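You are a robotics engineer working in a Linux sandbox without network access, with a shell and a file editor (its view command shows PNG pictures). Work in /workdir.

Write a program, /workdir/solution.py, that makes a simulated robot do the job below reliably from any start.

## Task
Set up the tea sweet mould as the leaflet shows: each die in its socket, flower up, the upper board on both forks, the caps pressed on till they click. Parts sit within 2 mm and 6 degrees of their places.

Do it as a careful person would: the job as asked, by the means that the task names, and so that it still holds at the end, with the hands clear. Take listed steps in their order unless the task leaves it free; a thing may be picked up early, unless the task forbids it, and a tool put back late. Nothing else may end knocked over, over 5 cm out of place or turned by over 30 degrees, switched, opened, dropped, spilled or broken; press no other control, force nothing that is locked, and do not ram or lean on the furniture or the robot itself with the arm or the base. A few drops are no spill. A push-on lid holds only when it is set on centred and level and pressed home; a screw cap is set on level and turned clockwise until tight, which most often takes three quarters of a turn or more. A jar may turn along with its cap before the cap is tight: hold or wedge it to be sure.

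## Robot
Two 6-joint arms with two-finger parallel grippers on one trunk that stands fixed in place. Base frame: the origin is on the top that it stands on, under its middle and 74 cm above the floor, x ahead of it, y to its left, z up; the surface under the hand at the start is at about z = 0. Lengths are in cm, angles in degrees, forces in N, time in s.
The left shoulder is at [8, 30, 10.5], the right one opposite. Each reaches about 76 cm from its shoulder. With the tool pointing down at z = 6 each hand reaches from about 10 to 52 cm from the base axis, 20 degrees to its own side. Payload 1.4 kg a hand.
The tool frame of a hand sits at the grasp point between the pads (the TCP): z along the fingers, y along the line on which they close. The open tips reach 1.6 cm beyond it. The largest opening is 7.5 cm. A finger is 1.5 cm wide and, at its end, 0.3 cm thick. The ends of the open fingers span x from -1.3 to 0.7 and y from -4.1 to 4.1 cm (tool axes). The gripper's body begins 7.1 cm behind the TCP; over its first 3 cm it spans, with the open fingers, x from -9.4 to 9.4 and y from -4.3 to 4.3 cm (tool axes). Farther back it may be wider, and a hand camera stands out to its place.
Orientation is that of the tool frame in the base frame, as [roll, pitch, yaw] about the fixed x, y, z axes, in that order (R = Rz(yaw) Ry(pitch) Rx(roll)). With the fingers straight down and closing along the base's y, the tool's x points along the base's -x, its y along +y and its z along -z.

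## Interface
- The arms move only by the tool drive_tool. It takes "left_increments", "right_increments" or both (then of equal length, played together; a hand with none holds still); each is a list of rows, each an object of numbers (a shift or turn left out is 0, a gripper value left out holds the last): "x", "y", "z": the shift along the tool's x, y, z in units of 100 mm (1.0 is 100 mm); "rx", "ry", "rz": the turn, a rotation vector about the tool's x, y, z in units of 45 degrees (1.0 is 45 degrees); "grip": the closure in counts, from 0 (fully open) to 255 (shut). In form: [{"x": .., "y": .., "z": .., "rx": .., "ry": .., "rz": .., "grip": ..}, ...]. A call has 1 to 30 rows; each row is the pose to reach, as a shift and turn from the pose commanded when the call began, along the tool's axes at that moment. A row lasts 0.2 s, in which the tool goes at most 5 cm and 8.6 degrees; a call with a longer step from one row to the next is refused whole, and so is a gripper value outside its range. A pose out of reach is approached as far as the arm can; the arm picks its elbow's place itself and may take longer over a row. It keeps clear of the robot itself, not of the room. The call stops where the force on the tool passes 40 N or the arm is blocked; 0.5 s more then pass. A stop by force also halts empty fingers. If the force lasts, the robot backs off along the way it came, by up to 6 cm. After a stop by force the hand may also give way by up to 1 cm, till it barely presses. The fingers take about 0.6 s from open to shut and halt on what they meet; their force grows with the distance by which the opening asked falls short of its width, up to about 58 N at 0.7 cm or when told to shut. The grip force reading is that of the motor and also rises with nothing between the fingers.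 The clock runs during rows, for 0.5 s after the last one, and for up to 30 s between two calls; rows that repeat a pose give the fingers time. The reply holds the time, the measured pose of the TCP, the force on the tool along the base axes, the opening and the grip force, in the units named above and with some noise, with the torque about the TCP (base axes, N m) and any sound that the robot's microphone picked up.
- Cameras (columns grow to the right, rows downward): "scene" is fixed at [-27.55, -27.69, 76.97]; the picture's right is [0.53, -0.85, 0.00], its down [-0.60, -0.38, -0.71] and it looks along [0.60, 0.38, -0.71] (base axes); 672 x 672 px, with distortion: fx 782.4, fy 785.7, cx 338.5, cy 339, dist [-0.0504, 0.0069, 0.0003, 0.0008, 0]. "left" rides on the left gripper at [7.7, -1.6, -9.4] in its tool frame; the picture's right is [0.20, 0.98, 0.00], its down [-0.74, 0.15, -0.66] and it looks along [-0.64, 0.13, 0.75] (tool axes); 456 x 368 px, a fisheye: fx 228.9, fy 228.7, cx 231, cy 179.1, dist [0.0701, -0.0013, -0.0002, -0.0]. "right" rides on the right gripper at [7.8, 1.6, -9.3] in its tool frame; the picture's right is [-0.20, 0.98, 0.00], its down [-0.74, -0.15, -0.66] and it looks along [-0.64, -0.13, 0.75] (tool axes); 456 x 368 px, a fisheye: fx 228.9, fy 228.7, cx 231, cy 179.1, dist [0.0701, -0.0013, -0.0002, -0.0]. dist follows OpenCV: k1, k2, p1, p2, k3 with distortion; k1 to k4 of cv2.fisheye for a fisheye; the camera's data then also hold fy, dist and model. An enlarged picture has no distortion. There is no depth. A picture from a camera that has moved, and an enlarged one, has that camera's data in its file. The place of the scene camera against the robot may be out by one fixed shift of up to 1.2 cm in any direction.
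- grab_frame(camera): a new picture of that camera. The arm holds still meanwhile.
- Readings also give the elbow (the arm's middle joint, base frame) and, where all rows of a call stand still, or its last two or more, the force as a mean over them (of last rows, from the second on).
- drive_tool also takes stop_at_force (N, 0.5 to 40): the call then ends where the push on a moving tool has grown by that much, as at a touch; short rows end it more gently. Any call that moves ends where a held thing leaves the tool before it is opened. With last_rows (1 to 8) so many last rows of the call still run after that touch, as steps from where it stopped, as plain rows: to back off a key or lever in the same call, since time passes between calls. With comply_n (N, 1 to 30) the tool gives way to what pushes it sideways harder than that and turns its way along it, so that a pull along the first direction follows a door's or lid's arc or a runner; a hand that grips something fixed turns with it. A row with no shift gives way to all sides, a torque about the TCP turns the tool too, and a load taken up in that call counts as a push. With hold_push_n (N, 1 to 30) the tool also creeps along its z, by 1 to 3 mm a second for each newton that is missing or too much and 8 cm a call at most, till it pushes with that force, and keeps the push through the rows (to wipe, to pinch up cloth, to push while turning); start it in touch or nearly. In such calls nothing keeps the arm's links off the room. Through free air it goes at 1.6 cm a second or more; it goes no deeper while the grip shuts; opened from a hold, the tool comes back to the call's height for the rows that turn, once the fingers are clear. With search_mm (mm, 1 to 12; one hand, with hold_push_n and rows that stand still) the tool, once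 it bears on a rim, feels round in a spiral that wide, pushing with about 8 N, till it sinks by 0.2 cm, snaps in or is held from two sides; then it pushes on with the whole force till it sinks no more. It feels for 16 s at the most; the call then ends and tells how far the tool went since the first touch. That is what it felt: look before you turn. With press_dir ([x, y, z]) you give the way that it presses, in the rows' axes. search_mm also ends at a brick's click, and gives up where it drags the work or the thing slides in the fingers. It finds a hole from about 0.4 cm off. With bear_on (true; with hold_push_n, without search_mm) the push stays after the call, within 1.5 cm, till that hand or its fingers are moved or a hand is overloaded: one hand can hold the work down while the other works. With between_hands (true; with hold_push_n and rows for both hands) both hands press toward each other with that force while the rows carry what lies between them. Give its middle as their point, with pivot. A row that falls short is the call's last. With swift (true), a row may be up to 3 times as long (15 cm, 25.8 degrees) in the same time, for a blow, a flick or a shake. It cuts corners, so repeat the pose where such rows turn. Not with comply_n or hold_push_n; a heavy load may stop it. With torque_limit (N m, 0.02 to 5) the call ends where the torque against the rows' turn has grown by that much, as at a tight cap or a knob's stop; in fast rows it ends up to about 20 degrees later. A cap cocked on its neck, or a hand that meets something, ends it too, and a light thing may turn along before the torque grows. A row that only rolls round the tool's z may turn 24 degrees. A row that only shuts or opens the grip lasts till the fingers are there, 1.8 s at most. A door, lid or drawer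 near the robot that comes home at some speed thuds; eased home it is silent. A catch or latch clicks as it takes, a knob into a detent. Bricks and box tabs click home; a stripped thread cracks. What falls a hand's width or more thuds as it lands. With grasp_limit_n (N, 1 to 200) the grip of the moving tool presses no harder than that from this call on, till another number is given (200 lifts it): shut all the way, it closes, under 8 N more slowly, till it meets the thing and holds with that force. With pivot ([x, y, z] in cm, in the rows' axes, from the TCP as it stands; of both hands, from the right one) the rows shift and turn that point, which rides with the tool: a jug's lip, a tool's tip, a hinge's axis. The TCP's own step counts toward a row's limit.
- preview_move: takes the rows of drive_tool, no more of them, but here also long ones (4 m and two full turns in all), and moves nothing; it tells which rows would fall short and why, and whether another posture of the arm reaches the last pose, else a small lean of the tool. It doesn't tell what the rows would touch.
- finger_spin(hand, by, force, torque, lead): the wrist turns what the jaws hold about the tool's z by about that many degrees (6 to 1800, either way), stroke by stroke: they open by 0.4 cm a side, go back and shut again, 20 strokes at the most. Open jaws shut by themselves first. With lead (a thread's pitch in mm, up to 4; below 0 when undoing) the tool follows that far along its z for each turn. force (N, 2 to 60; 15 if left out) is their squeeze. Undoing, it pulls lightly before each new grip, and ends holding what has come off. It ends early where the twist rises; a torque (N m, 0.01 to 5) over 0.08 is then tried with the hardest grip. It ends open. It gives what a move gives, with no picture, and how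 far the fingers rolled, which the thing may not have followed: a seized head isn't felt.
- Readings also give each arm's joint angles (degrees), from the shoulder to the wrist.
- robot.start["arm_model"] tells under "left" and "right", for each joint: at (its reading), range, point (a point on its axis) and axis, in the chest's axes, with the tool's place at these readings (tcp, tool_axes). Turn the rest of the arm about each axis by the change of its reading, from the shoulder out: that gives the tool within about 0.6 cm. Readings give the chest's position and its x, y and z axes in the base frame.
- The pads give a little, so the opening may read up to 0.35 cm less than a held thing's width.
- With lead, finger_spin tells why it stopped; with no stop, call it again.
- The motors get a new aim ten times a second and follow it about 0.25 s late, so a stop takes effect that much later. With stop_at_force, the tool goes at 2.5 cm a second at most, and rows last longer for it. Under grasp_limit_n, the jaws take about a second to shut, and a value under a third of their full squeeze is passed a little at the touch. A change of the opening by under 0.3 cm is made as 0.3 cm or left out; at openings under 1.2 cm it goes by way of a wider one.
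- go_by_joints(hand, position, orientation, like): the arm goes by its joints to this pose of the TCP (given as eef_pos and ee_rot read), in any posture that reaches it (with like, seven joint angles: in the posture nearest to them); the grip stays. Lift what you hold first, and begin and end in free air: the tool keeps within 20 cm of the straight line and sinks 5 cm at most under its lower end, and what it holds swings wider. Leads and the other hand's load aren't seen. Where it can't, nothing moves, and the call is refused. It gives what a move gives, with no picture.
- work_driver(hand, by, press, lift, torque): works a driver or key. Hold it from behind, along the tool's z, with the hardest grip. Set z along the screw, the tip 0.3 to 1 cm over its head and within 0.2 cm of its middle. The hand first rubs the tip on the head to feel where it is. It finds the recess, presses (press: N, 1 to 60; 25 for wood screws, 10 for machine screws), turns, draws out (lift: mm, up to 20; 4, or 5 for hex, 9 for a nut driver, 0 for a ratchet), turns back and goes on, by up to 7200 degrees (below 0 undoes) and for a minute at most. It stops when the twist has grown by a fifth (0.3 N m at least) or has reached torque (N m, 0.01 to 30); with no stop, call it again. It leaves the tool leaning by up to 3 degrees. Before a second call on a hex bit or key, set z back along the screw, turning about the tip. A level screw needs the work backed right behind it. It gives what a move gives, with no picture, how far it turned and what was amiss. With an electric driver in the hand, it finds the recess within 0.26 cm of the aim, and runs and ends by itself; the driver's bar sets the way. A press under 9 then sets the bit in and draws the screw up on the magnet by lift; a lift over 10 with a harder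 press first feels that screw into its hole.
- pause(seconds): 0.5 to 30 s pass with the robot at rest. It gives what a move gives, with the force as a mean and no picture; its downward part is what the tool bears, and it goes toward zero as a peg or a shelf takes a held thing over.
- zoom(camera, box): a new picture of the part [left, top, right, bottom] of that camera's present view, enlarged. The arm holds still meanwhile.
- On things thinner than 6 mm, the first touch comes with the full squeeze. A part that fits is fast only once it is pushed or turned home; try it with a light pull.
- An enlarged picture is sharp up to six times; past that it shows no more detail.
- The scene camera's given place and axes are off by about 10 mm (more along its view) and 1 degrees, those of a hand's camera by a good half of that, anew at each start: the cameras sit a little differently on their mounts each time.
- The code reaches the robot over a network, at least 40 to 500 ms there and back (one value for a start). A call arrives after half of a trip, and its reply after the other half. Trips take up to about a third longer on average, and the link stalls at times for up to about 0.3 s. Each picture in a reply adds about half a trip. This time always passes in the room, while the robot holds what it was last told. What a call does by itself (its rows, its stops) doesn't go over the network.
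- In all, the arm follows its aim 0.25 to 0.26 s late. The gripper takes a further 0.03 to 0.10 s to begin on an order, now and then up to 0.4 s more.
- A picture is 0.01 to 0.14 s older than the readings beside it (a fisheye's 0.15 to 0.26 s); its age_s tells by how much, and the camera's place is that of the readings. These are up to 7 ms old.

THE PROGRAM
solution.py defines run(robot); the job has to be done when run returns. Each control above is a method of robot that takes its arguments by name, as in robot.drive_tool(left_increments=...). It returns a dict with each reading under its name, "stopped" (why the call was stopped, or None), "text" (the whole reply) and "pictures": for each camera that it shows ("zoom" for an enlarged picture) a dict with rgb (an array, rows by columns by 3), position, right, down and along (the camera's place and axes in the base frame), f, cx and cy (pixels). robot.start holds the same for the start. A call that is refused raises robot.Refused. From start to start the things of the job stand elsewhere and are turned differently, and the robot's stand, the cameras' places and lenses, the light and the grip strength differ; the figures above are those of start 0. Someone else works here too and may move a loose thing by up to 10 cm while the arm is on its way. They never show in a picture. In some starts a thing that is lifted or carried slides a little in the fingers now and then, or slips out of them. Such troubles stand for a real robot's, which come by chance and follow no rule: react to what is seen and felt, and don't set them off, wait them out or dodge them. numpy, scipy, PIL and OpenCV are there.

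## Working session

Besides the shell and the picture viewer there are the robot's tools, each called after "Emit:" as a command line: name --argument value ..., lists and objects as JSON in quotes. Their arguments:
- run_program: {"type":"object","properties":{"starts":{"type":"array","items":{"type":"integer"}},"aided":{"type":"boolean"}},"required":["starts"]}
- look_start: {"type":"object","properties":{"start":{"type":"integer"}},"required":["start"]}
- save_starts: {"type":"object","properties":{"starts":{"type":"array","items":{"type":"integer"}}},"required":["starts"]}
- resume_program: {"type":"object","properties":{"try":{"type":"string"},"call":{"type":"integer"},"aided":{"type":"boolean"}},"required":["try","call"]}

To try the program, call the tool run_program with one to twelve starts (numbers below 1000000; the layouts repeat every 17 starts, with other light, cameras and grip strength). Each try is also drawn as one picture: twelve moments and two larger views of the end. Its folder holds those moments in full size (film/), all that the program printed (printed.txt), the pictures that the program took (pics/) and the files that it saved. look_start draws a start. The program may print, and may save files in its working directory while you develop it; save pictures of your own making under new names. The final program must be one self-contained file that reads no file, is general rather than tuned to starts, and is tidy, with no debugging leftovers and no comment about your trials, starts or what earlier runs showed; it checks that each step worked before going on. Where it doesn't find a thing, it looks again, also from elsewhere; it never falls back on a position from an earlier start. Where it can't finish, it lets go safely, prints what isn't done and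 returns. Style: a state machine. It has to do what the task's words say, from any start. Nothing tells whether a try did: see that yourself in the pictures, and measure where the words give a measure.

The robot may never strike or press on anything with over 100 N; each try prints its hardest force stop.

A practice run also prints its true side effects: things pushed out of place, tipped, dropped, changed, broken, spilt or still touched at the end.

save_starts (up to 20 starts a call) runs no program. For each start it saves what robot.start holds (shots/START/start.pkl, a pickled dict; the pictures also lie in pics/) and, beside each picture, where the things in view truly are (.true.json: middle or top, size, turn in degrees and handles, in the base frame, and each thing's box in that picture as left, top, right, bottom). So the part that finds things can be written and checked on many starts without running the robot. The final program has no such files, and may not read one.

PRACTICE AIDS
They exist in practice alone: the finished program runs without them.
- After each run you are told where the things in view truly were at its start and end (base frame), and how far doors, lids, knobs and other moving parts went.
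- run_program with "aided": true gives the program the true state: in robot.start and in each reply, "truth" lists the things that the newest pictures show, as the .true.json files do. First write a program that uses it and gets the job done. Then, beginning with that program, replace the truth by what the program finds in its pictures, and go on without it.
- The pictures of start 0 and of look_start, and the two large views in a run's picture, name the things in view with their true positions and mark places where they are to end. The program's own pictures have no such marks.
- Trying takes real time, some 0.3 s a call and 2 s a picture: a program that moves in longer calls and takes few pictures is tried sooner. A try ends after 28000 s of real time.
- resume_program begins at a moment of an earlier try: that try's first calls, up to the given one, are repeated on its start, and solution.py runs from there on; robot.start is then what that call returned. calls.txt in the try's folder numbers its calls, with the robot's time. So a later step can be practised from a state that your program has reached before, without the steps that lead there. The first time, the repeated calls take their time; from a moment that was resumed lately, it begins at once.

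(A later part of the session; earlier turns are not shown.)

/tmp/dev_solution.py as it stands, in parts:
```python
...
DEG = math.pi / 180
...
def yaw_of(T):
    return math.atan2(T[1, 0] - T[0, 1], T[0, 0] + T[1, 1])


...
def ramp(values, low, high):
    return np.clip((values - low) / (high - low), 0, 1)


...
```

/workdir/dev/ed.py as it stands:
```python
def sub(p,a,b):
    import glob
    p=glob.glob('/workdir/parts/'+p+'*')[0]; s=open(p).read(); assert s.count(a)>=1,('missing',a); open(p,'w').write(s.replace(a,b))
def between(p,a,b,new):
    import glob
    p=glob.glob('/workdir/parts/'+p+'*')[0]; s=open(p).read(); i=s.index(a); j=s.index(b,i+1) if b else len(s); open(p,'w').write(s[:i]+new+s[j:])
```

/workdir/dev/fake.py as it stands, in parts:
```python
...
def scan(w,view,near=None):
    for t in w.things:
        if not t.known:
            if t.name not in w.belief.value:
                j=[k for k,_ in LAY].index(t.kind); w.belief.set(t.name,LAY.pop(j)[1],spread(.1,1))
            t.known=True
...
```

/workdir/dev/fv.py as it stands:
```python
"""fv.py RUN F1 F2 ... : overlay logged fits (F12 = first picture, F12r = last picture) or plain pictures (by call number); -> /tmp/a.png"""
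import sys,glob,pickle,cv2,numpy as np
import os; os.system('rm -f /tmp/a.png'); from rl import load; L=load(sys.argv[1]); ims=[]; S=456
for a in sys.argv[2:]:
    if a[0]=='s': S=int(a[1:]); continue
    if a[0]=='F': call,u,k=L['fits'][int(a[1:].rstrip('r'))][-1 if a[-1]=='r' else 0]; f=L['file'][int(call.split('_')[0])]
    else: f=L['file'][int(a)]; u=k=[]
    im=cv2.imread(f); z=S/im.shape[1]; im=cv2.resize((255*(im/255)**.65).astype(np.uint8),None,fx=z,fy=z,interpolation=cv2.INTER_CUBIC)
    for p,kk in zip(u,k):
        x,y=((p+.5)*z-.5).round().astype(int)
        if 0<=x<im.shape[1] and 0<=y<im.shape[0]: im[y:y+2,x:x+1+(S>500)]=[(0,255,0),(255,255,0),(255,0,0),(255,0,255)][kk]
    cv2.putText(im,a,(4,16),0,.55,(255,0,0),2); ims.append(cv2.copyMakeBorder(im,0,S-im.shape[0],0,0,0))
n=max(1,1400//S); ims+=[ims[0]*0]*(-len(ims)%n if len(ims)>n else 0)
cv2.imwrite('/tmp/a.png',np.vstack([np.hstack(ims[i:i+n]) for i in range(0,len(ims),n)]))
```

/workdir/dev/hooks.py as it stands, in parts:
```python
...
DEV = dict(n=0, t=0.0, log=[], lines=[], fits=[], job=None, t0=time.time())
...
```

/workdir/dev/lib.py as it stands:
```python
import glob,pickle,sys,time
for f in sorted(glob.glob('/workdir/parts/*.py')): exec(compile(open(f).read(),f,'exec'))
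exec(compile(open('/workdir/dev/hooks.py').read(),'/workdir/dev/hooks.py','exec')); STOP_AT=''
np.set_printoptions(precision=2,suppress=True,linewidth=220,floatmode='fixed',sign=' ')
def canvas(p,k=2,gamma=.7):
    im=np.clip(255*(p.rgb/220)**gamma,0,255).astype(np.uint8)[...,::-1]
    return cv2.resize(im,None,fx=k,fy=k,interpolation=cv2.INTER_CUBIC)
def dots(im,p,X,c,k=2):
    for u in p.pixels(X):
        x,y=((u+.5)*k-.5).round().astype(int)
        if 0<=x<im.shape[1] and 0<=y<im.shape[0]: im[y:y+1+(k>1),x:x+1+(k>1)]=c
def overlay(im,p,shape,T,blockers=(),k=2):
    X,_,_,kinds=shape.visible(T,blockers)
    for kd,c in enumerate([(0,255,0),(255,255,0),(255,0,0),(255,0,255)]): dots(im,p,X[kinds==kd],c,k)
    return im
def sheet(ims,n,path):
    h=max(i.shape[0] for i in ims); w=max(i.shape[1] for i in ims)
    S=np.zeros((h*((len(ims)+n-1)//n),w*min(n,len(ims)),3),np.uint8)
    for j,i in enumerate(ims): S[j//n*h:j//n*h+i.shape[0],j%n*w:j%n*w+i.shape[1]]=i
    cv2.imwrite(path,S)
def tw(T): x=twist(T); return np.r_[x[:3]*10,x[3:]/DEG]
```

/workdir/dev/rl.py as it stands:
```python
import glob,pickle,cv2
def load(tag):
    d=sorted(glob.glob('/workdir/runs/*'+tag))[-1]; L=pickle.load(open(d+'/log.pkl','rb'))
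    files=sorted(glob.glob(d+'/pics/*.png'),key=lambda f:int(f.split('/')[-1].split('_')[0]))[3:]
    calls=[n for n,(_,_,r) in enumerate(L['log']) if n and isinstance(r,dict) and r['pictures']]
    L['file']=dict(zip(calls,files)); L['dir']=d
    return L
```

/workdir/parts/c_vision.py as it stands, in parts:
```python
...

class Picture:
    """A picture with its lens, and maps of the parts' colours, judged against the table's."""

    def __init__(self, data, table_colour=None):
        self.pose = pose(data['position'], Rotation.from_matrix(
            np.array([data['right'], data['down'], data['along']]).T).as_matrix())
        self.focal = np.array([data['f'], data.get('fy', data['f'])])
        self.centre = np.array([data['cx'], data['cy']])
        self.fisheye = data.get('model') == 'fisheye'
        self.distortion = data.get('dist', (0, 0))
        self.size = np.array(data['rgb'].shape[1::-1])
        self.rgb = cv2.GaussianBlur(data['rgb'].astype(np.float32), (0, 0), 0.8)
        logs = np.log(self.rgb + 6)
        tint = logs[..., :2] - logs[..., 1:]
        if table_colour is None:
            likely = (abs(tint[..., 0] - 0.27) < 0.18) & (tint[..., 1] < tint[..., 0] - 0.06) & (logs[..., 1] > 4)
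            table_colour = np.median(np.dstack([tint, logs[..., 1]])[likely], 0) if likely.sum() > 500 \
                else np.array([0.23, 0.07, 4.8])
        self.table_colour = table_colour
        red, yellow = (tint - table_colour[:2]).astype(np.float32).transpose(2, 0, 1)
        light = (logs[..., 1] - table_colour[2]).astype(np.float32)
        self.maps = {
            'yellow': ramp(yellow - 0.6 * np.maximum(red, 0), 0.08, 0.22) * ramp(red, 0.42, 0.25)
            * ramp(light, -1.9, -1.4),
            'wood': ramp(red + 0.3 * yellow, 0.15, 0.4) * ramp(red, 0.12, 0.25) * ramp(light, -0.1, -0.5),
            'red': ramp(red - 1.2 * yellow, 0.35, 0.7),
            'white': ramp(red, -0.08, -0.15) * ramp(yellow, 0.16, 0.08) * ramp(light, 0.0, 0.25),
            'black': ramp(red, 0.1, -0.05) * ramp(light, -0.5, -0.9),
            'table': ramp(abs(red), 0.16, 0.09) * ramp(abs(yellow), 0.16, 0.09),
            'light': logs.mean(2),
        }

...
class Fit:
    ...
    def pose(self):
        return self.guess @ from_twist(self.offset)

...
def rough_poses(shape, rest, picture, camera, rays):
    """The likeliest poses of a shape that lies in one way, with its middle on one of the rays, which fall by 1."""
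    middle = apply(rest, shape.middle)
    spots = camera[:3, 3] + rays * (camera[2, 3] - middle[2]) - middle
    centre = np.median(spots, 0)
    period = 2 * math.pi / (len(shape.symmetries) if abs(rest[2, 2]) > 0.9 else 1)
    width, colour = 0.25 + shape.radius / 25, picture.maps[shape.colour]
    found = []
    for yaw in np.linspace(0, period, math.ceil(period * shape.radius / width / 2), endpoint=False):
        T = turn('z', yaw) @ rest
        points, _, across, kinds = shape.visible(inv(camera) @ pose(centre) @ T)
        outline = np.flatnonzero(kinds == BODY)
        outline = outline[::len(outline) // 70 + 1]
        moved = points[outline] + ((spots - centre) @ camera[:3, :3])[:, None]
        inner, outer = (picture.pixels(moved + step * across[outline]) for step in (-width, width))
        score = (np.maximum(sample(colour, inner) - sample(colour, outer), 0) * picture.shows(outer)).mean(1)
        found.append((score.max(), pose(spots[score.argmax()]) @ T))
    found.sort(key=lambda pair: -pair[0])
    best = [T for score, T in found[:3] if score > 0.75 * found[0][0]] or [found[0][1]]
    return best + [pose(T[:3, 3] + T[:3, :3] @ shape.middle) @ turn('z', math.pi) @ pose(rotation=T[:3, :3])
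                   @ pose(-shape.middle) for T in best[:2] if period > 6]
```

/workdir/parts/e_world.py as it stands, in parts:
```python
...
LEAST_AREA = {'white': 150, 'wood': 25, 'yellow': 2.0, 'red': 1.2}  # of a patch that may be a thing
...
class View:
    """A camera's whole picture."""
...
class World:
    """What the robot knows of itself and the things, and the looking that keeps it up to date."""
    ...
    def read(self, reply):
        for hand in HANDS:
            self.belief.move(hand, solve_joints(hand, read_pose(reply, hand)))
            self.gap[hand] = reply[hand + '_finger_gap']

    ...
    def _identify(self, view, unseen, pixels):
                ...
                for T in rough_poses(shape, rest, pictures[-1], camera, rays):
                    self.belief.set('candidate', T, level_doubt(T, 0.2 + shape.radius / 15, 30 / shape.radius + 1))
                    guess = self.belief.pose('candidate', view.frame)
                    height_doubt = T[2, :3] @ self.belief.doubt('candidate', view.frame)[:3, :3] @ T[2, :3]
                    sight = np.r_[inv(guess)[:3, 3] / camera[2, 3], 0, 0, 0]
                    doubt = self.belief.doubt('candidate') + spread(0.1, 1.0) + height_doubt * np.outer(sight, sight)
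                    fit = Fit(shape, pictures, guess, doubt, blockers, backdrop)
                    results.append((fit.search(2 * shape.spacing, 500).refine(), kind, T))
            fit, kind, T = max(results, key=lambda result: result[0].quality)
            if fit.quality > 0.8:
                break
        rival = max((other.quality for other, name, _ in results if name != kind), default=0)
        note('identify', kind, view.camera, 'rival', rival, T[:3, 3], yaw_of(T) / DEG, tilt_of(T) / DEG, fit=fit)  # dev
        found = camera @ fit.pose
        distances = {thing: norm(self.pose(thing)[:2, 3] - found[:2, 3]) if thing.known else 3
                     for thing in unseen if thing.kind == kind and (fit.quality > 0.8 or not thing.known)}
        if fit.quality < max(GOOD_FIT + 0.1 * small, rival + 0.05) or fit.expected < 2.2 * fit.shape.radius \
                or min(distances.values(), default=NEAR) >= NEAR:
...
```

Emit:
run_program --starts '[0,1,2,5,7,8,10,11]'

```text
start 0: the program crashed; ended at 50 s after 33 calls; force stops 0; side effects: sweet mould leaflet is still touched; picture: runs/014_start0/film.png
truly, at the start (base frame, cm): lower die board middle [36.4, 7.1, 4.3], turned -102.0 degrees; square sweet die middle [51.2, 18.8, 2.0], turned 46.0 degrees; oval sweet die middle [31.9, 42.2, 2.0], turned -160.0 degrees; hexagonal sweet die middle [48.1, 42.9, 2.0], turned -21.0 degrees; diamond sweet die middle [46.9, 10.8, 2.0], turned 26.0 degrees; upper cup board middle [19.7, 16.1, 1.2], turned 61.0 degrees; spacer fork middle [16.2, -25.1, 0.8], turned -48.0 degrees; spacer fork middle [13.9, -11.3, 0.8], turned 168.0 degrees; red post cap middle [29.0, -18.8, 1.1], turned 150.0 degrees; red post cap middle [25.1, -7.0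, 1.1], turned -135.0 degrees; sweet mould leaflet middle [64.8, 2.7, 13.3], turned -106.0 degrees
truly, at the end (base frame, cm): lower die board middle [36.4, 7.1, 4.3], turned -102.0 degrees; square sweet die middle [51.2, 18.8, 2.0], turned 46.0 degrees; oval sweet die middle [31.9, 42.2, 2.0], turned -160.0 degrees; hexagonal sweet die middle [48.1, 42.9, 2.0], turned -21.0 degrees; diamond sweet die middle [46.9, 10.8, 2.0], turned 26.0 degrees; upper cup board middle [19.7, 16.1, 1.2], turned 61.0 degrees; spacer fork middle [16.2, -25.1, 0.8], turned -48.0 degrees; spacer fork middle [13.9, -11.3, 0.8], turned 168.0 degrees; red post cap middle [25.1, -7.0, 1.1], turned -135.0 degrees; sweet mould leaflet middle [65.9, 1.5, 13.3], turned -109.0 degrees
Traceback (most recent call last):
  File "solution.py", line 1906, in run
    DEV['job'] = Job(_Rec(robot)); DEV['job'].run()
                                   ~~~~~~~~~~~~~~^^
  File "solution.py", line 1478, in run
    state = state()
  File "solution.py", line 1506, in survey
    self.find([self.world.leaflet, self.lower])
    ~~~~~~~~~^^^^^^^^^^^^^^^^^^^^^^^^^^^^^^^^^^
  File "solution.py", line 1792, in find
    world.scan(world.grab(hand))
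    ~~~~~~~~~~^^^^^^^^^^^^^^^^^^
  File "solution.py", line 996, in scan
    if not self._identify(view, unseen, pixels):
           ~~~~~~~~~~~~~~^^^^^^^^^^^^^^^^^^^^^^
  File "solution.py", line 1049, in _identify
    for T in rough_poses(shape, rest, pictures[-1], camera, rays):
             ~~~~~~~~~~~^^^^^^^^^^^^^^^^^^^^^^^^^^^^^^^^^^^^^^^^^
  File "solution.py", line 706, in rough_poses
    score = (np.maximum(sample(colour, inner) - sample(colour, outer), 0) * picture.shows(outer)).mean(1)
                        ~~~~~~^^^^^^^^^^^^^^^
  File "solution.py", line 496, in sample
    return cv2.remap(image, pixels[..., 0], pixels[..., 1], cv2.INTER_LINEAR, borderMode=cv2.BORDER_REPLICATE)
           ~~~~~~~~~^^^^^^^^^^^^^^^^^^^^^^^^^^^^^^^^^^^^^^^^^^^^^^^^^^^^^^^^^^^^^^^^^^^^^^^^^^^^^^^^^^^^^^^^^^
cv2.error: OpenCV(4.12.0) /io/opencv/modules/imgproc/src/imgwarp.cpp:1703: error: (-215:Assertion failed) !_map1.empty() in function 'remap'

start 1: the program ran to its end; ended at 2241 s after 1185 calls; force stops 2, the hardest at 45 N; side effects: none; picture: runs/014_start1/film.png
truly, at the start (base frame, cm): lower die board middle [40.0, -19.6, 4.3], turned 126.0 degrees; round sweet die middle [9.7, 4.8, 2.0], turned -161.0 degrees; square sweet die middle [35.5, 4.9, 2.0], turned -86.0 degrees; oval sweet die middle [13.6, -4.1, 2.0], turned 2.0 degrees; hexagonal sweet die middle [26.5, 3.5, 2.0], turned -131.0 degrees; diamond sweet die middle [22.4, -4.8, 2.0], turned 106.0 degrees; upper cup board middle [29.6, -25.9, 1.2], turned -53.0 degrees; spacer fork middle [20.7, -30.5, 0.8], turned 180.0 degrees; spacer fork middle [60.3, -54.5, 0.8], turned -80.0 degrees; red post cap middle [26.1, -52.7, 1.1], turned -106.0 degrees; red post cap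 middle [21.1, -50.2, 1.1], turned 30.0 degrees; sweet mould leaflet middle [61.4, -20.5, 13.3], turned -53.0 degrees
truly, at the end (base frame, cm): lower die board middle [13.7, 8.7, 4.3], turned 148.0 degrees; round sweet die middle [21.9, 3.7, 4.6], turned 110.0 degrees; square sweet die middle [17.9, 6.2, 4.6], turned -32.0 degrees; oval sweet die middle [13.8, 8.7, 4.6], turned -31.0 degrees; hexagonal sweet die middle [9.7, 11.2, 4.6], turned -151.0 degrees; diamond sweet die middle [5.6, 13.7, 4.6], turned 148.0 degrees; upper cup board middle [13.7, 8.7, 6.4], turned 148.0 degrees; spacer fork middle [0.2, 17.1, 4.4], turned 148.0 degrees; spacer fork middle [27.2, 0.4, 4.4], turned -31.0 degrees; red post cap middle [39.2, 2.4, 1.1], turned -12.0 degrees; red post cap middle [25.9, 1.3, 8.7], turned 150.0 degrees
Giving up: stopped in row 10 (left hand): the force on the tool passed its limit at 40 N (the readings are from after the stop); the commanded pose is now the measured one.
Not done: the upper board is not in its place.
Not done: the cap by the diamond die is not in its place.
Not done: the fork by the round die is not in its place.

start 2: the program ran to its end; ended at 809 s after 503 calls; force stops 0; side effects: none; picture: runs/014_start2/film.png
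truly, at the start (base frame, cm): lower die board middle [34.6, -15.1, 4.3], turned -94.0 degrees; round sweet die middle [44.3, 8.8, 2.0], turned 80.0 degrees; square sweet die middle [33.9, 17.4, 2.0], turned -168.0 degrees; oval sweet die middle [55.4, 11.3, 2.0], turned -41.0 degrees; hexagonal sweet die middle [9.4, 7.0, 2.0], turned 163.0 degrees; diamond sweet die middle [12.0, 14.5, 2.0], turned -91.0 degrees; upper cup board middle [26.3, -11.2, 1.2], turned -94.0 degrees; spacer fork middle [41.4, -18.3, 0.8], turned -93.0 degrees; spacer fork middle [36.7, -38.3, 0.8], turned -63.0 degrees; red post cap middle [18.9, -15.7, 1.1], turned 172.0 degrees; red post cap middle [40.9, -31.5, 1.1], turned 59.0 degrees; sweet mould leaflet middle [63.5, -14.6, 13.3], turned -96.0 degrees
truly, at the end (base frame, cm): lower die board middle [34.6, -15.1, 4.3], turned -94.0 degrees; round sweet die middle [35.4, -5.6, 4.6], turned 41.0 degrees; square sweet die middle [35.0, -10.3, 4.6], turned 86.0 degrees; oval sweet die middle [34.6, -15.1, 4.6], turned -94.0 degrees; hexagonal sweet die middle [34.2, -19.9, 4.6], turned 86.0 degrees; diamond sweet die middle [33.8, -24.7, 4.6], turned 86.0 degrees; upper cup board middle [34.6, -15.1, 6.4], turned -95.0 degrees; spacer fork middle [35.8, 0.7, 4.4], turned 85.0 degrees; spacer fork middle [33.4, -30.9, 4.4], turned -95.0 degrees; red post cap middle [33.5, -29.4, 8.7], turned 135.0 degrees; red post cap middle [35.7, -0.9, 8.7], turned 84.0 degrees

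start 5: the program crashed; ended at 46 s after 33 calls; force stops 0; side effects: sweet mould leaflet is still touched; picture: runs/014_start5/film.png
truly, at the start (base frame, cm): lower die board middle [39.3, 5.1, 4.3], turned -84.0 degrees; round sweet die middle [56.3, 40.2, 2.0], turned -41.0 degrees; square sweet die middle [29.4, 48.6, 2.0], turned -42.0 degrees; oval sweet die middle [40.1, 39.6, 2.0], turned -57.0 degrees; hexagonal sweet die middle [32.1, 41.0, 2.0], turned -97.0 degrees; diamond sweet die middle [30.0, 32.4, 2.0], turned -13.0 degrees; upper cup board middle [26.6, 10.5, 1.2], turned -101.0 degrees; spacer fork middle [14.5, -20.4, 0.8], turned -34.0 degrees; spacer fork middle [23.1, -23.7, 0.8], turned 46.0 degrees; red post cap middle [24.5, -11.5, 1.1], turned -139.0 degrees; red post cap middle [33.0, -18.3, 1.1], turned 3.0 degrees; sweet mould leaflet middle [63.5, 5.9, 13.3], turned -101.0 degrees
truly, at the end (base frame, cm): lower die board middle [39.3, 5.1, 4.3], turned -84.0 degrees; round sweet die middle [56.3, 40.2, 2.0], turned -41.0 degrees; square sweet die middle [29.4, 48.6, 2.0], turned -42.0 degrees; oval sweet die middle [40.1, 39.6, 2.0], turned -57.0 degrees; diamond sweet die middle [30.0, 32.4, 2.0], turned -13.0 degrees; upper cup board middle [26.6, 10.5, 1.2], turned -101.0 degrees; spacer fork middle [14.5, -20.4, 0.8], turned -34.0 degrees; spacer fork middle [23.1, -23.7, 0.8], turned 46.0 degrees; red post cap middle [24.5, -11.5, 1.1], turned -139.0 degrees; red post cap middle [33.0, -18.3, 1.1], turned 3.0 degrees; sweet mould leaflet middle [65.1, 4.3, 13.3], turned -105.0 degrees
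Traceback (most recent call last):
  File "solution.py", line 1906, in run
    DEV['job'] = Job(_Rec(robot)); DEV['job'].run()
                                   ~~~~~~~~~~~~~~^^
  File "solution.py", line 1478, in run
    state = state()
  File "solution.py", line 1506, in survey
    self.find([self.world.leaflet, self.lower])
    ~~~~~~~~~^^^^^^^^^^^^^^^^^^^^^^^^^^^^^^^^^^
  File "solution.py", line 1792, in find
    world.scan(world.grab(hand))
    ~~~~~~~~~~^^^^^^^^^^^^^^^^^^
  File "solution.py", line 996, in scan
    if not self._identify(view, unseen, pixels):
           ~~~~~~~~~~~~~~^^^^^^^^^^^^^^^^^^^^^^
  File "solution.py", line 1049, in _identify
    for T in rough_poses(shape, rest, pictures[-1], camera, rays):
             ~~~~~~~~~~~^^^^^^^^^^^^^^^^^^^^^^^^^^^^^^^^^^^^^^^^^
  File "solution.py", line 706, in rough_poses
    score = (np.maximum(sample(colour, inner) - sample(colour, outer), 0) * picture.shows(outer)).mean(1)
                        ~~~~~~^^^^^^^^^^^^^^^
  File "solution.py", line 496, in sample
    return cv2.remap(image, pixels[..., 0], pixels[..., 1], cv2.INTER_LINEAR, borderMode=cv2.BORDER_REPLICATE)
           ~~~~~~~~~^^^^^^^^^^^^^^^^^^^^^^^^^^^^^^^^^^^^^^^^^^^^^^^^^^^^^^^^^^^^^^^^^^^^^^^^^^^^^^^^^^^^^^^^^^
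cv2.error: OpenCV(4.12.0) /io/opencv/modules/imgproc/src/imgwarp.cpp:1703: error: (-215:Assertion failed) !_map1.empty() in function 'remap'

start 7: the program ran to its end; ended at 806 s after 575 calls; force stops 0; side effects: none; picture: runs/014_start7/film.png
truly, at the start (base frame, cm): lower die board middle [45.2, -20.9, 4.3], turned 123.0 degrees; round sweet die middle [29.4, 4.2, 2.0], turned 80.0 degrees; square sweet die middle [23.7, 8.8, 2.0], turned 152.0 degrees; oval sweet die middle [13.5, -25.1, 2.0], turned -50.0 degrees; hexagonal sweet die middle [17.6, -5.4, 2.0], turned 46.0 degrees; diamond sweet die middle [38.2, 5.7, 2.0], turned 32.0 degrees; upper cup board middle [29.6, -25.9, 1.2], turned -70.0 degrees; spacer fork middle [53.6, -14.1, 0.8], turned 128.0 degrees; spacer fork middle [60.3, -42.1, 0.8], turned 69.0 degrees; red post cap middle [46.9, -37.2, 1.1], turned 136.0 degrees; red post cap middle [38.1, -54.1, 1.1], turned -24.0 degrees; sweet mould leaflet middle [65.7, -4.5, 13.3], turned -46.0 degrees
truly, at the end (base frame, cm): lower die board middle [45.2, -20.9, 4.3], turned 124.0 degrees; round sweet die middle [50.5, -28.9, 4.6], turned -11.0 degrees; square sweet die middle [47.8, -24.9, 4.6], turned 123.0 degrees; oval sweet die middle [45.2, -20.9, 4.6], turned -57.0 degrees; hexagonal sweet die middle [42.5, -16.9, 4.6], turned 4.0 degrees; diamond sweet die middle [39.9, -12.9, 4.6], turned -57.0 degrees; upper cup board middle [45.2, -20.9, 6.4], turned 123.0 degrees; spacer fork middle [36.4, -7.7, 4.4], turned 123.0 degrees; spacer fork middle [53.9, -34.1, 4.4], turned -57.0 degrees; red post cap middle [53.1, -32.8, 8.7], turned 108.0 degrees; red post cap middle [37.3, -9.0, 8.7], turned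 45.0 degrees

start 8: the program ran to its end; ended at 1090 s after 560 calls; force stops 0; side effects: dm base is still touched; dm upper is still touched; picture: runs/014_start8/film.png
truly, at the start (base frame, cm): lower die board middle [36.4, -9.4, 4.3], turned -51.0 degrees; round sweet die middle [13.2, -10.7, 2.0], turned 178.0 degrees; square sweet die middle [13.1, 4.9, 2.0], turned 73.0 degrees; oval sweet die middle [19.4, 27.1, 2.0], turned 171.0 degrees; hexagonal sweet die middle [27.3, 27.1, 2.0], turned -150.0 degrees; diamond sweet die middle [5.9, -7.4, 2.0], turned -141.0 degrees; upper cup board middle [26.2, -16.3, 1.2], turned -58.0 degrees; spacer fork middle [17.5, -27.7, 0.8], turned 130.0 degrees; spacer fork middle [45.1, -53.8, 0.8], turned 134.0 degrees; red post cap middle [33.4, -41.5, 1.1], turned -135.0 degrees; red post cap middle [54.7, -35.5, 1.1], turned -155.0 degrees; sweet mould leaflet middle [49.1, 9.2, 13.3], turned -54.0 degrees
truly, at the end (base frame, cm): lower die board middle [22.2, 8.0, 4.3], turned -58.0 degrees; round sweet die middle [17.1, 16.0, 4.6], turned 100.0 degrees; square sweet die middle [19.6, 12.0, 4.6], turned 32.0 degrees; oval sweet die middle [22.2, 8.0, 4.6], turned 123.0 degrees; hexagonal sweet die middle [24.8, 3.9, 4.6], turned 122.0 degrees; diamond sweet die middle [27.4, -0.2, 4.6], turned 123.0 degrees; upper cup board middle [22.3, 7.9, 12.8], turned -58.0 degrees; spacer fork middle [13.7, 21.4, 4.4], turned 122.0 degrees; spacer fork middle [30.7, -5.4, 4.4], turned -56.0 degrees; red post cap middle [33.4, -41.5, 1.1], turned -135.0 degrees; red post cap middle [54.7, -35.5, 1.1], turned -155.0 degrees; sweet mould leaflet middle [49.1, 9.2, 13.3], turned -54.0 degrees
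Giving up: no way is free.
Not done: the upper board is not in its place.
Not done: the fork by the diamond die is not in its place.
Not done: the cap by the diamond die is not in its place.
Not done: the cap by the round die is not in its place.

start 10: the program ran to its end; ended at 827 s after 584 calls; force stops 0; side effects: none; picture: runs/014_start10/film.png
truly, at the start (base frame, cm): lower die board middle [44.9, 9.1, 4.3], turned 84.0 degrees; round sweet die middle [37.8, 35.9, 2.0], turned 177.0 degrees; square sweet die middle [24.8, 45.7, 2.0], turned 67.0 degrees; oval sweet die middle [40.5, 44.2, 2.0], turned 70.0 degrees; hexagonal sweet die middle [50.8, 31.9, 2.0], turned 103.0 degrees; diamond sweet die middle [18.0, 13.7, 2.0], turned -170.0 degrees; upper cup board middle [30.8, 14.8, 1.2], turned -98.0 degrees; spacer fork middle [32.9, -27.3, 0.8], turned -72.0 degrees; spacer fork middle [33.6, -12.1, 0.8], turned -80.0 degrees; red post cap middle [14.6, -15.2, 1.1], turned -132.0 degrees; red post cap middle [53.3, -10.3, 1.1], turned -23.0 degrees; sweet mould leaflet middle [69.5, 12.5, 13.3], turned -106.0 degrees
truly, at the end (base frame, cm): lower die board middle [44.9, 9.1, 4.3], turned 84.0 degrees; round sweet die middle [43.9, -0.4, 4.6], turned 107.0 degrees; square sweet die middle [44.4, 4.3, 4.6], turned -6.0 degrees; oval sweet die middle [44.9, 9.1, 4.6], turned 84.0 degrees; hexagonal sweet die middle [45.4, 13.9, 4.6], turned 144.0 degrees; diamond sweet die middle [45.8, 18.7, 4.6], turned -96.0 degrees; upper cup board middle [44.9, 9.1, 6.4], turned 84.0 degrees; spacer fork middle [46.5, 24.9, 4.4], turned 84.0 degrees; spacer fork middle [43.3, -6.6, 4.4], turned -96.0 degrees; red post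 cap middle [46.3, 23.4, 8.7], turned -78.0 degrees; red post cap middle [43.4, -5.1, 8.7], turned -28.0 degrees

start 11: the program ran to its end; ended at 1049 s after 785 calls; force stops 0; side effects: none; picture: runs/014_start11/film.png
truly, at the start (base frame, cm): lower die board middle [35.4, 1.4, 4.3], turned -95.0 degrees; round sweet die middle [14.4, 35.1, 2.0], turned 103.0 degrees; square sweet die middle [38.0, 25.4, 2.0], turned -75.0 degrees; oval sweet die middle [14.3, 18.8, 2.0], turned 174.0 degrees; hexagonal sweet die middle [26.5, 40.7, 2.0], turned 41.0 degrees; diamond sweet die middle [14.1, 5.4, 2.0], turned -78.0 degrees; upper cup board middle [26.6, 1.3, 1.2], turned -95.0 degrees; spacer fork middle [45.9, 4.7, 0.8], turned 99.0 degrees; spacer fork middle [40.9, -22.6, 0.8], turned 46.0 degrees; red post cap middle [26.9, -19.8, 1.1], turned 143.0 degrees; red post cap middle [24.6, -31.5, 1.1], turned 75.0 degrees; sweet mould leaflet middle [61.9, -0.9, 13.3], turned -102.0 degrees
truly, at the end (base frame, cm): lower die board middle [35.3, 1.4, 4.3], turned -94.0 degrees; round sweet die middle [36.0, 10.9, 4.6], turned 18.0 degrees; square sweet die middle [35.7, 6.1, 4.6], turned -94.0 degrees; oval sweet die middle [35.3, 1.4, 4.6], turned -94.0 degrees; hexagonal sweet die middle [35.0, -3.4, 4.6], turned -94.0 degrees; diamond sweet die middle [34.6, -8.2, 4.6], turned -94.0 degrees; upper cup board middle [35.3, 1.4, 6.4], turned -94.0 degrees; spacer fork middle [36.5, 17.2, 4.4], turned 86.0 degrees; spacer fork middle [34.1, -14.4, 4.4], turned -94.0 degrees; red post cap middle [36.4, 15.6, 8.7], turned 175.0 degrees; red post cap middle [34.2, -12.9, 8.7], turned 104.0 degrees
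Not done: the fork by the round die is not in its place.
```

```bash
cd /workdir && ./s
```

```text
014_start0 33 50s END cpu 16.16 wall 67.71 | tbl 0 wig 0 ins 0 mov 0 gone 1 press [] FAILED
      CRASH ['    return cv2.remap(image, pixels[..., 0], pixels[..., 1], cv2.INTER_LINEAR, borderMode=cv2.BORDER_REPLICATE)', '           ~~~~~~~~~^^^^^^^^^^^^^^^^^^^^^^^^^^^^^^^^^^^^^^^^^^^^^^^^^^^^^^^^^^^^^^^^^^^^^^^^^^^^^^^^^^^^^^^^^^', "cv2.error: OpenCV(4.12.0) /io/opencv/modules/imgproc/src/imgwarp.cpp:1703: error: (-215:Assertion failed) !_map1.empty() in function 'remap'", '']
014_start1 1185 2241s END cpu 243.41 wall 2309.44 | tbl 2 wig 4 ins 13 mov 24 gone 9 press ['14'] FAILED
      471 the fork by the round die doesn't go in | 510 the lower board has moved | 568 the lower board has moved | 574 the lower board has moved | 580 the lower board has moved | 696 the cap 2 sits badly in the fingers ...14
014_start2 503 809s END cpu 38.00 wall 856.43 | tbl 1 wig 3 ins 10 mov 2 gone 1 press ['14', '14'] OK
014_start5 33 46s END cpu 16.57 wall 68.31 | tbl 0 wig 0 ins 0 mov 0 gone 0 press [] FAILED
      CRASH ['    return cv2.remap(image, pixels[..., 0], pixels[..., 1], cv2.INTER_LINEAR, borderMode=cv2.BORDER_REPLICATE)', '           ~~~~~~~~~^^^^^^^^^^^^^^^^^^^^^^^^^^^^^^^^^^^^^^^^^^^^^^^^^^^^^^^^^^^^^^^^^^^^^^^^^^^^^^^^^^^^^^^^^^', "cv2.error: OpenCV(4.12.0) /io/opencv/modules/imgproc/src/imgwarp.cpp:1703: error: (-215:Assertion failed) !_map1.empty() in function 'remap'", '']
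014_start7 575 806s END cpu 64.39 wall 879.89 | tbl 3 wig 2 ins 10 mov 1 gone 5 press ['14', '14'] OK
      506 the cap 1 doesn't show in the fingers 
014_start8 560 1090s END cpu 206.48 wall 1911.85 | tbl 18 wig 5 ins 11 mov 22 gone 2 press [] FAILED
      542 no way is free | 544 no way is free | 545 no way is free | 546 no way is free | 547 no way is free | 548 no way is free ...18
014_start10 584 827s END cpu 64.45 wall 858.04 | tbl 1 wig 1 ins 10 mov 4 gone 3 press ['14', '14'] OK
      193 the hexagonal die is not where it was | 482 the lower board has moved 
014_start11 785 1049s END cpu 95.39 wall 1075.83 | tbl 3 wig 0 ins 11 mov 15 gone 7 press ['14', '14'] FAILED
      222 the round die is not where it was | 402 the fork by the diamond die doesn't go in | 483 the lower board has moved 
```

```bash
cd /workdir && ./n 0 | head -24 | cut -c1-150; ./n 5 | grep -E 'leaflet' | head -4 | cut -c1-150; cd dev; python fv.py 014_start0 s690 F2 F3r
```

```text
0 0s STATE prepare
5 8s fingers left F0 q0.73 p0.00 e27 s37 [4.2 2.6 -1.1 -0.3 -0.0 0.0]
11 18s fingers right F1 q0.98 p0.00 e27 s36 [5.2 1.6 3.8 0.2 0.5 0.6]
12 20s STATE survey
13 20s identify leaflet scene rival 0 [42.1 -1.0 0.0] 50.63 0.00 F2 q0.26 p0.00 e43 s10 [1.4 -2.1 0.4 0.0 0.7 4.6]
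14 20s identify lower scene rival 0.42 [36.6 8.3 -0.0] -97.63 0.00 F3 q0.90 p0.00 e127 s15 [-3.7 -4.3 3.4 0.7 0.8 -2.9]
15 20s identify upper scene rival 0.20 [17.6 16.3 0.0] 60.00 0.00 F4 q0.93 p0.00 e135 s20 [4.3 -2.5 1.7 0.1 0.1 1.3]
16 20s identify round scene rival 0.00 [44.5 76.4 0.0] 11.25 0.00 F5 q0.00 p0.00 e0 s0 [0.0 0.0 0.0 0.0 0.0 0.0]
17 20s identify round scene rival 0.15 [76.5 -16.3 1.6] 4.40 90.00 F6 q0.16 p0.00 e17 s40 [-2.4 6.5 -0.5 14.4 2.7 0.1]
18 20s identify diamond scene rival 0.21 [62.4 -15.5 4.0] 0.00 180.00 F7 q0.27 p0.00 e17 s43 [3.3 -0.6 -0.0 -0.1 -0.3 -0.0]
19 20s identify fork scene rival 0.25 [12.7 -10.9 -0.0] 161.38 0.00 F8 q0.95 p0.00 e28 s57 [-1.3 0.0 -0.3 0.3 0.2 6.7]
20 20s identify diamond scene rival 0.37 [45.3 11.4 0.0] 41.54 0.00 F9 q0.98 p0.94 e28 s43 [-0.5 0.9 2.6 0.1 1.0 -15.1]
21 20s identify oval scene rival 0.48 [30.2 43.1 0.0] 27.69 0.00 F10 q0.98 p0.97 e39 s42 [-2.3 -0.9 0.9 -0.1 1.1 -7.2]
22 20s identify square scene rival 0.34 [49.9 19.6 0.0] 60.00 0.00 F11 q0.98 p0.93 e27 s41 [-1.6 1.4 1.0 0.3 0.9 -13.2]
23 20s identify hexagonal scene rival 0.47 [46.3 43.4 0.0] 45.00 0.00 F12 q0.98 p0.95 e31 s39 [0.7 2.0 2.0 0.1 0.7 -5.6]
24 20s identify round scene rival 0.00 [15.9 38.9 0.0] 0.00 0.00 F13 q0.00 p0.00 e0 s0 [0.0 0.0 0.0 0.0 0.0 0.0]
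25 20s identify round scene rival 0.23 [-3.8 31.0 1.6] 168.75 90.00 F14 q0.38 p0.00 e10 s55 [0.1 -0.0 0.3 6.3 1.4 0.0]
26 20s identify round scene rival 0.33 [-5.3 30.4 1.6] 27.88 90.00 F15 q0.42 p0.00 e10 s55 [0.1 -0.5 -1.4 -39.8 -8.1 -0.1]
27 20s identify round scene rival 0.00 [11.7 -24.5 0.0] 0.00 0.00 F16 q0.00 p0.00 e0 s0 [0.0 0.0 0.0 0.0 0.0 0.0]
28 20s identify cap scene rival 0 [24.1 -6.3 -0.0] 0.00 0.00 F17 q0.95 p0.00 e12 s51 [-1.3 -2.4 -0.6 -0.2 -0.3 -5.1]
29 20s identify cap scene rival 0 [77.1 21.3 1.3] 105.88 90.00 F18 q0.67 p0.00 e13 s36 [0.2 1.4 -1.7 15.9 -0.5 -0.0]
33 50s   first cap 2 left F19 q0.37 p0.00 e5 s74 [-2.9 0.0 5.7 4.1 -2.5 -1.1]
33 50s track cap 2 left 1.38 F20 q0.37 p0.00 e5 s74 [-2.9 0.0 5.7 4.1 -2.5 -1.1]
33 50s   GONE cap 2
13 17s identify leaflet scene rival 0 [50.4 3.8 0.0] 106.87 0.00 F2 q0.20 p0.00 e30 s6 [-0.0 0.1 0.4 0.0 -0.7 -1.6]
13 17s identify leaflet scene rival 0 [15.9 94.0 0.0] -101.25 0.00 F3 q0.16 p0.00 e98 s5 [-7.9 -1.7 0.9 -0.7 -0.4 0.7]
13 17s identify leaflet scene rival 0 [-5.8 57.7 0.0] 168.75 0.00 F4 q0.57 p0.00 e18 s7 [-1.9 -0.4 -7.6 -0.2 0.4 0.8]
    self.find([self.world.leaflet, self.lower])
```

View /tmp/a.png

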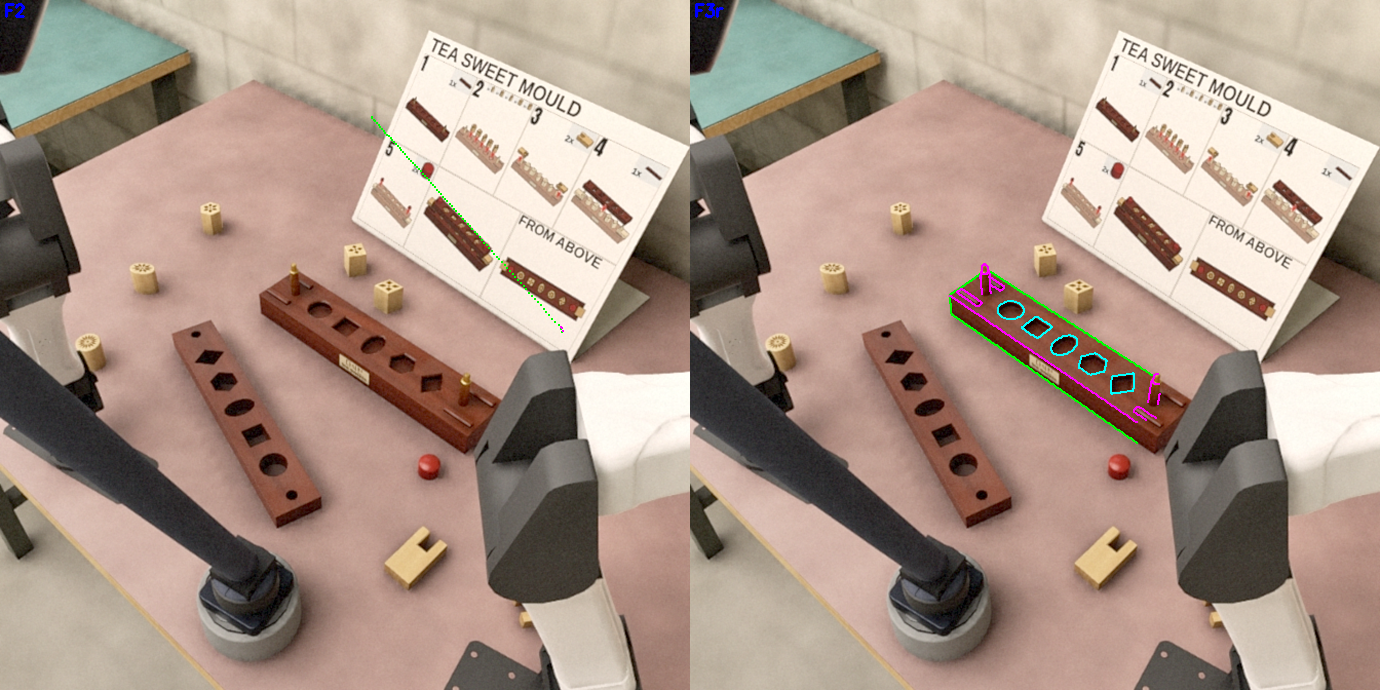

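```bash
cd /workdir/dev && cat >> rl.py <<'EOF'
def data(L,n):
    (c,d),=L['log'][n][2]['pictures'].items(); return {**d,'rgb':cv2.imread(L['file'][n])[...,::-1].copy()}
EOF
mkdir -p keep && cat > lf0.py <<'EOF'
from lib import *
from rl import *
ims=[]; S=[]
for i in (0,1,2,5,7,8,10,11):
    L=load('014_start%d'%i); d=data(L,13); p=Picture(d); print(i,p.table_colour)
    st=dict(L['log'][0][2]); st['pictures']={c:{**v,'rgb':np.zeros((8,8,3),np.uint8)} for c,v in st['pictures'].items()}
    S.append((i,st,L['log'][12][2],d))
    im=d['rgb'][...,::-1].copy(); m=p.maps['white'][...,None]; ims.append(cv2.resize((im*(1-.7*m)+.7*m*np.array([255,80,0])).astype(np.uint8),(340,340),interpolation=cv2.INTER_AREA))
pickle.dump(S,open('keep/scenes014.pkl','wb'))
sheet(ims,4,'/tmp/a.png')
EOF
python lf0.py
```

```text
0 [ 0.30  0.12  4.84]Traceback (most recent call last):
  File "/workdir/dev/lf0.py", line 5, in <module>
    L=load('014_start%d'%i); d=data(L,13); p=Picture(d); print(i,p.table_colour)
                               ~~~~^^^^^^
  File "/workdir/dev/rl.py", line 9, in data
    (c,d),=L['log'][n][2]['pictures'].items(); return {**d,'rgb':cv2.imread(L['file'][n])[...,::-1].copy()}
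    ^^^^^^
ValueError: not enough values to unpack (expected 1, got 0)
```

View /tmp/a.png

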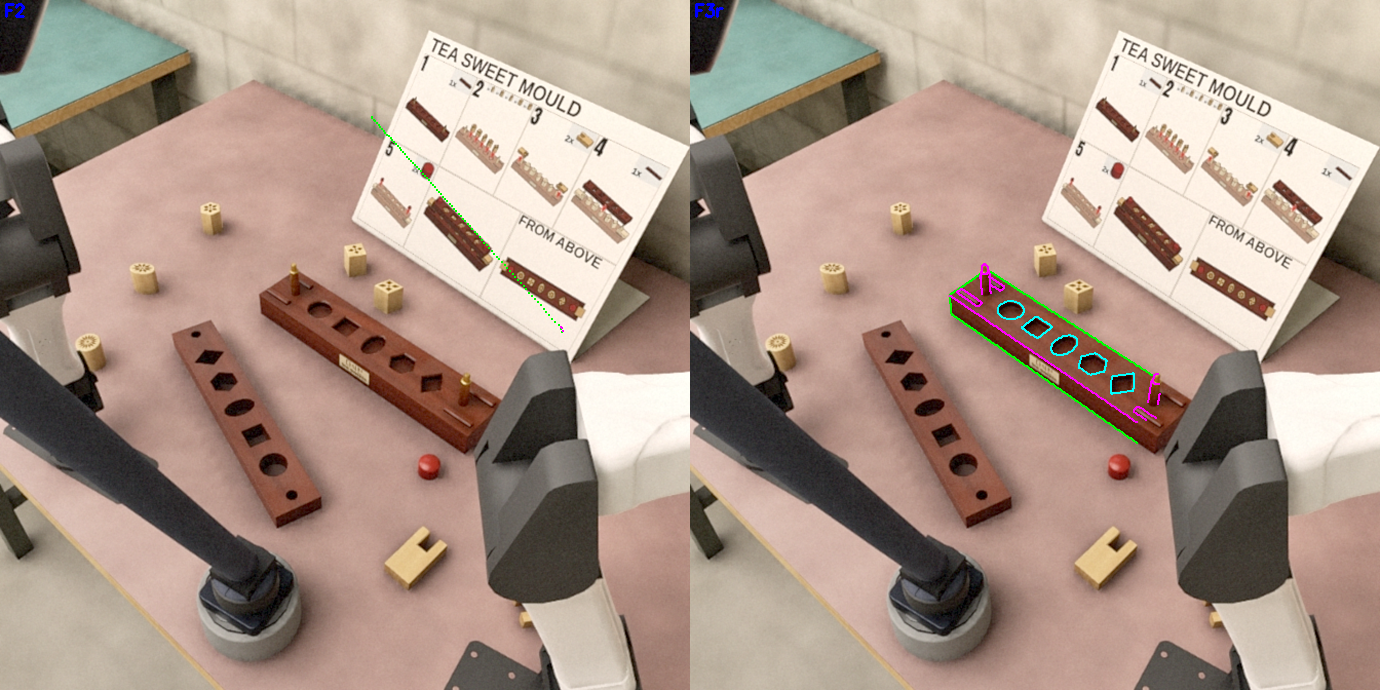

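```bash
cd /workdir/dev && rm /tmp/a.png; sed -i "s/d=data(L,13)/n=next(n for n,e in enumerate(L['log']) if e[1].get('camera')=='scene'); d=data(L,n)/; s/L\['log'\]\[12\]\[2\]/L['log'][n-1][2]/" lf0.py && python lf0.py
```

```text
0 [ 0.30  0.12  4.84]
1 [ 0.16 -0.02  4.75]
2 [ 0.25  0.09  4.73]
5 [ 0.25  0.12  4.74]
7 [ 0.19  0.03  5.00]
8 [ 0.17  0.01  5.02]
10 [ 0.17  0.05  4.97]
11 [ 0.24  0.08  4.89]
```

View /tmp/a.png

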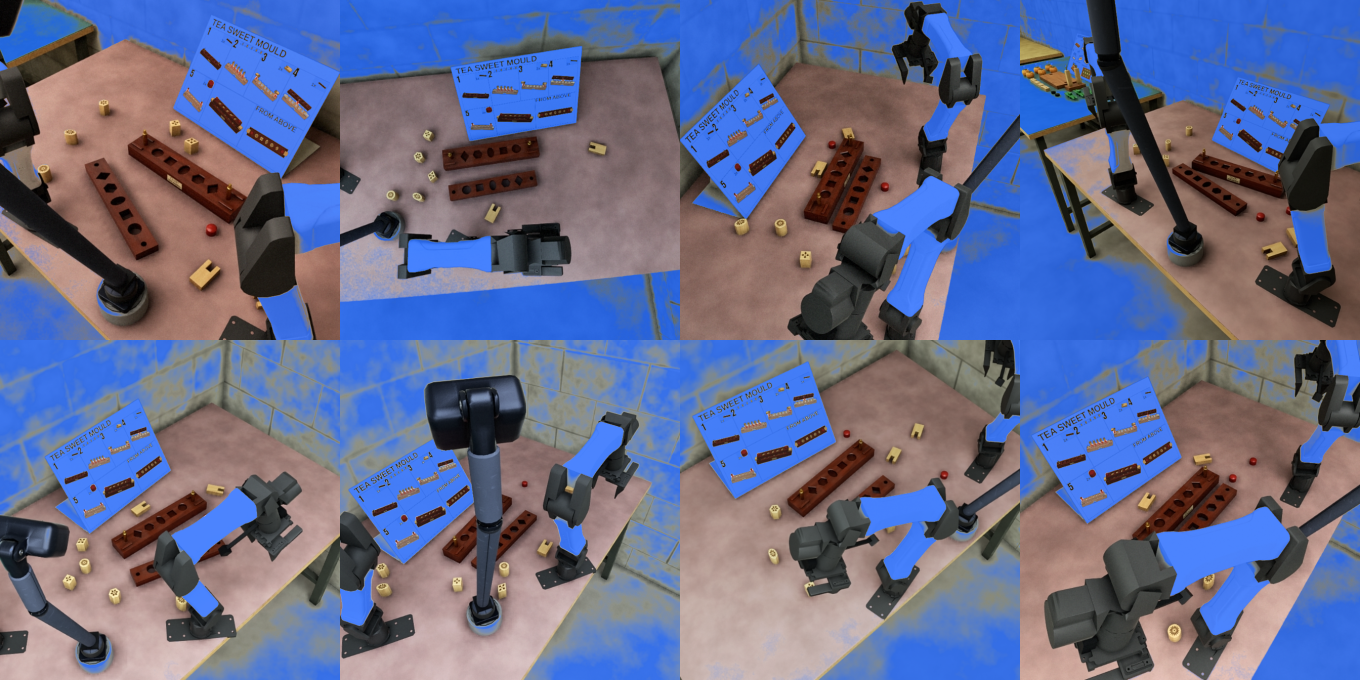

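```bash
cd /workdir/dev && python - <<'EOF'
from ed import *
sub('c',"""            'white': ramp(red, -0.08, -0.15) * ramp(yellow, 0.16, 0.08) * ramp(light, 0.0, 0.25),
""","""            'white': paper_map(ramp(red, -0.06, -0.12) * ramp(yellow, 0.16, 0.08), light),
""")
sub('c',"""            'table': ramp(abs(red), 0.16, 0.09) * ramp(abs(yellow), 0.16, 0.09),
""","")
sub('c',"""class Picture:
""",'''def paper_map(grey, light):
    """How much each pixel looks like printed paper: grey, near fine dark print, and as light as the ground of that."""
    ground = cv2.morphologyEx(light, cv2.MORPH_CLOSE, np.ones((7, 7)))
    ink = (ground - light > 0.35) & (ground > -0.1) & (cv2.blur(grey, (15, 15)) > 0.6)
    ink &= cv2.blur(ink.astype(np.float32), (71, 71)) > 0.025
    if not ink.any():
        return 0 * grey
    near = [cv2.dilate(ink.astype(np.uint8), np.ones((size, size))) for size in (15, 131)]
    return grey * near[1] * ramp(light - np.percentile(light[near[0] > 0], 75), -0.4, -0.05).astype(np.float32)


class Picture:
''')
sub('c',"""        outline = outline[::len(outline) // 70 + 1]
""","""        outline = outline[::len(outline) // 70 + 1]
        if len(outline) < 8:
            return []
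""")
sub('e',"""            fit, kind, T = max(results, key=lambda result: result[0].quality)
""","""            if not results:
                return False
            fit, kind, T = max(results, key=lambda result: result[0].quality)
""")
EOF
cat > lf1.py <<'EOF'
from lib import *
import lib,json
for k in ('wood','yellow','red'): del LEAST_AREA[k]
S=pickle.load(open('keep/scenes014.pkl','rb'))
for i in range(17):
    st=pickle.load(open('../shots/%d/start.pkl'%i,'rb')); S.append((i,st,st,st['pictures']['scene']))
class R: pass
ims=[]
for i,st,rep,d in S:
    r=R(); r.start=st; w=World(r); w.read(rep); DEV['lines']=[]; v=View('scene',d); t=time.time(); w.scan(v)
    tr=[t for f in glob.glob('../shots/%d/pics/*.true.json'%i) for t in json.load(open(f))['things'] if 'leaf' in t['name']]
    print(i,'%.1f'%(time.time()-t),[' '.join(l.split(' F')[1].split()[1:4:2]) for l in DEV['lines']],(w.pose(w.leaflet)[:2,3]-tr[0]['centre'][:2],round(yaw_of(w.pose(w.leaflet))/DEG-tr[0]['yaw'])) if w.leaflet.known and tr else w.leaflet.known)
    im=d['rgb'][...,::-1].copy(); m=v.picture.maps['white'][...,None]; ims.append(cv2.resize((im*(1-.7*m)+.7*m*np.array([255,80,0])).astype(np.uint8),(224,224),interpolation=cv2.INTER_AREA))
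sheet(ims,7,'/tmp/a.png')
EOF
python lf1.py
```

```text
0 0.5 ['q0.85 e130'] (array([-2.34,  0.80]), 0)
1 0.5 ['q0.81 e144'] (array([-1.03, -1.35]), 0)
2 0.5 ['q0.92 e142'] (array([ 0.53,  2.99]), 1)
5 0.5 ['q0.96 e102'] (array([ 0.11, -0.99]), -2)
7 0.5 ['q0.70 e130'] (array([-0.22, -0.69]), 2)
8 0.5 ['q0.58 e69'] (array([-2.24, -0.20]), -2)
10 0.5 ['q0.70 e144'] (array([ 0.22,  1.20]), 1)
11 0.5 ['q0.83 e144'] (array([ 0.07,  1.27]), 1)
0 0.5 ['q0.80 e142'] (array([-2.30,  0.82]), 0)
1 0.5 ['q0.87 e115'] (array([-1.13, -1.38]), 0)
2 0.5 ['q0.83 e86'] (array([ 0.28,  3.47]), 1)
3 0.5 ['q0.84 e113'] (array([ 0.56,  0.77]), 0)
4 0.5 ['q0.84 e111'] (array([-2.18, -2.00]), 0)
5 0.5 ['q0.95 e144'] (array([ 0.27, -0.92]), -2)
6 0.4 ['q0.93 e144'] (array([-0.31, -1.07]), 0)
7 0.5 ['q0.68 e122'] (array([-0.20, -0.68]), 2)
8 0.5 ['q0.58 e88'] (array([-2.36, -0.15]), -2)
9 0.5 ['q0.88 e124'] (array([-1.82, -4.11]), 0)
10 0.5 ['q0.77 e112'] (array([ 2.57, -0.61]), -1)
11 0.5 ['q0.95 e82'] (array([ 0.21,  1.58]), -1)
12 0.5 ['q0.90 e110'] True
13 0.5 ['q0.86 e112'] (array([-0.71,  0.73]), 0)
14 0.4 ['q0.80 e94'] (array([-3.44,  1.34]), 0)
15 0.4 ['q0.95 e136'] (array([-0.72, -0.34]), 0)
16 0.5 ['q0.85 e98'] (array([-3.64, -0.16]), -1)
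```

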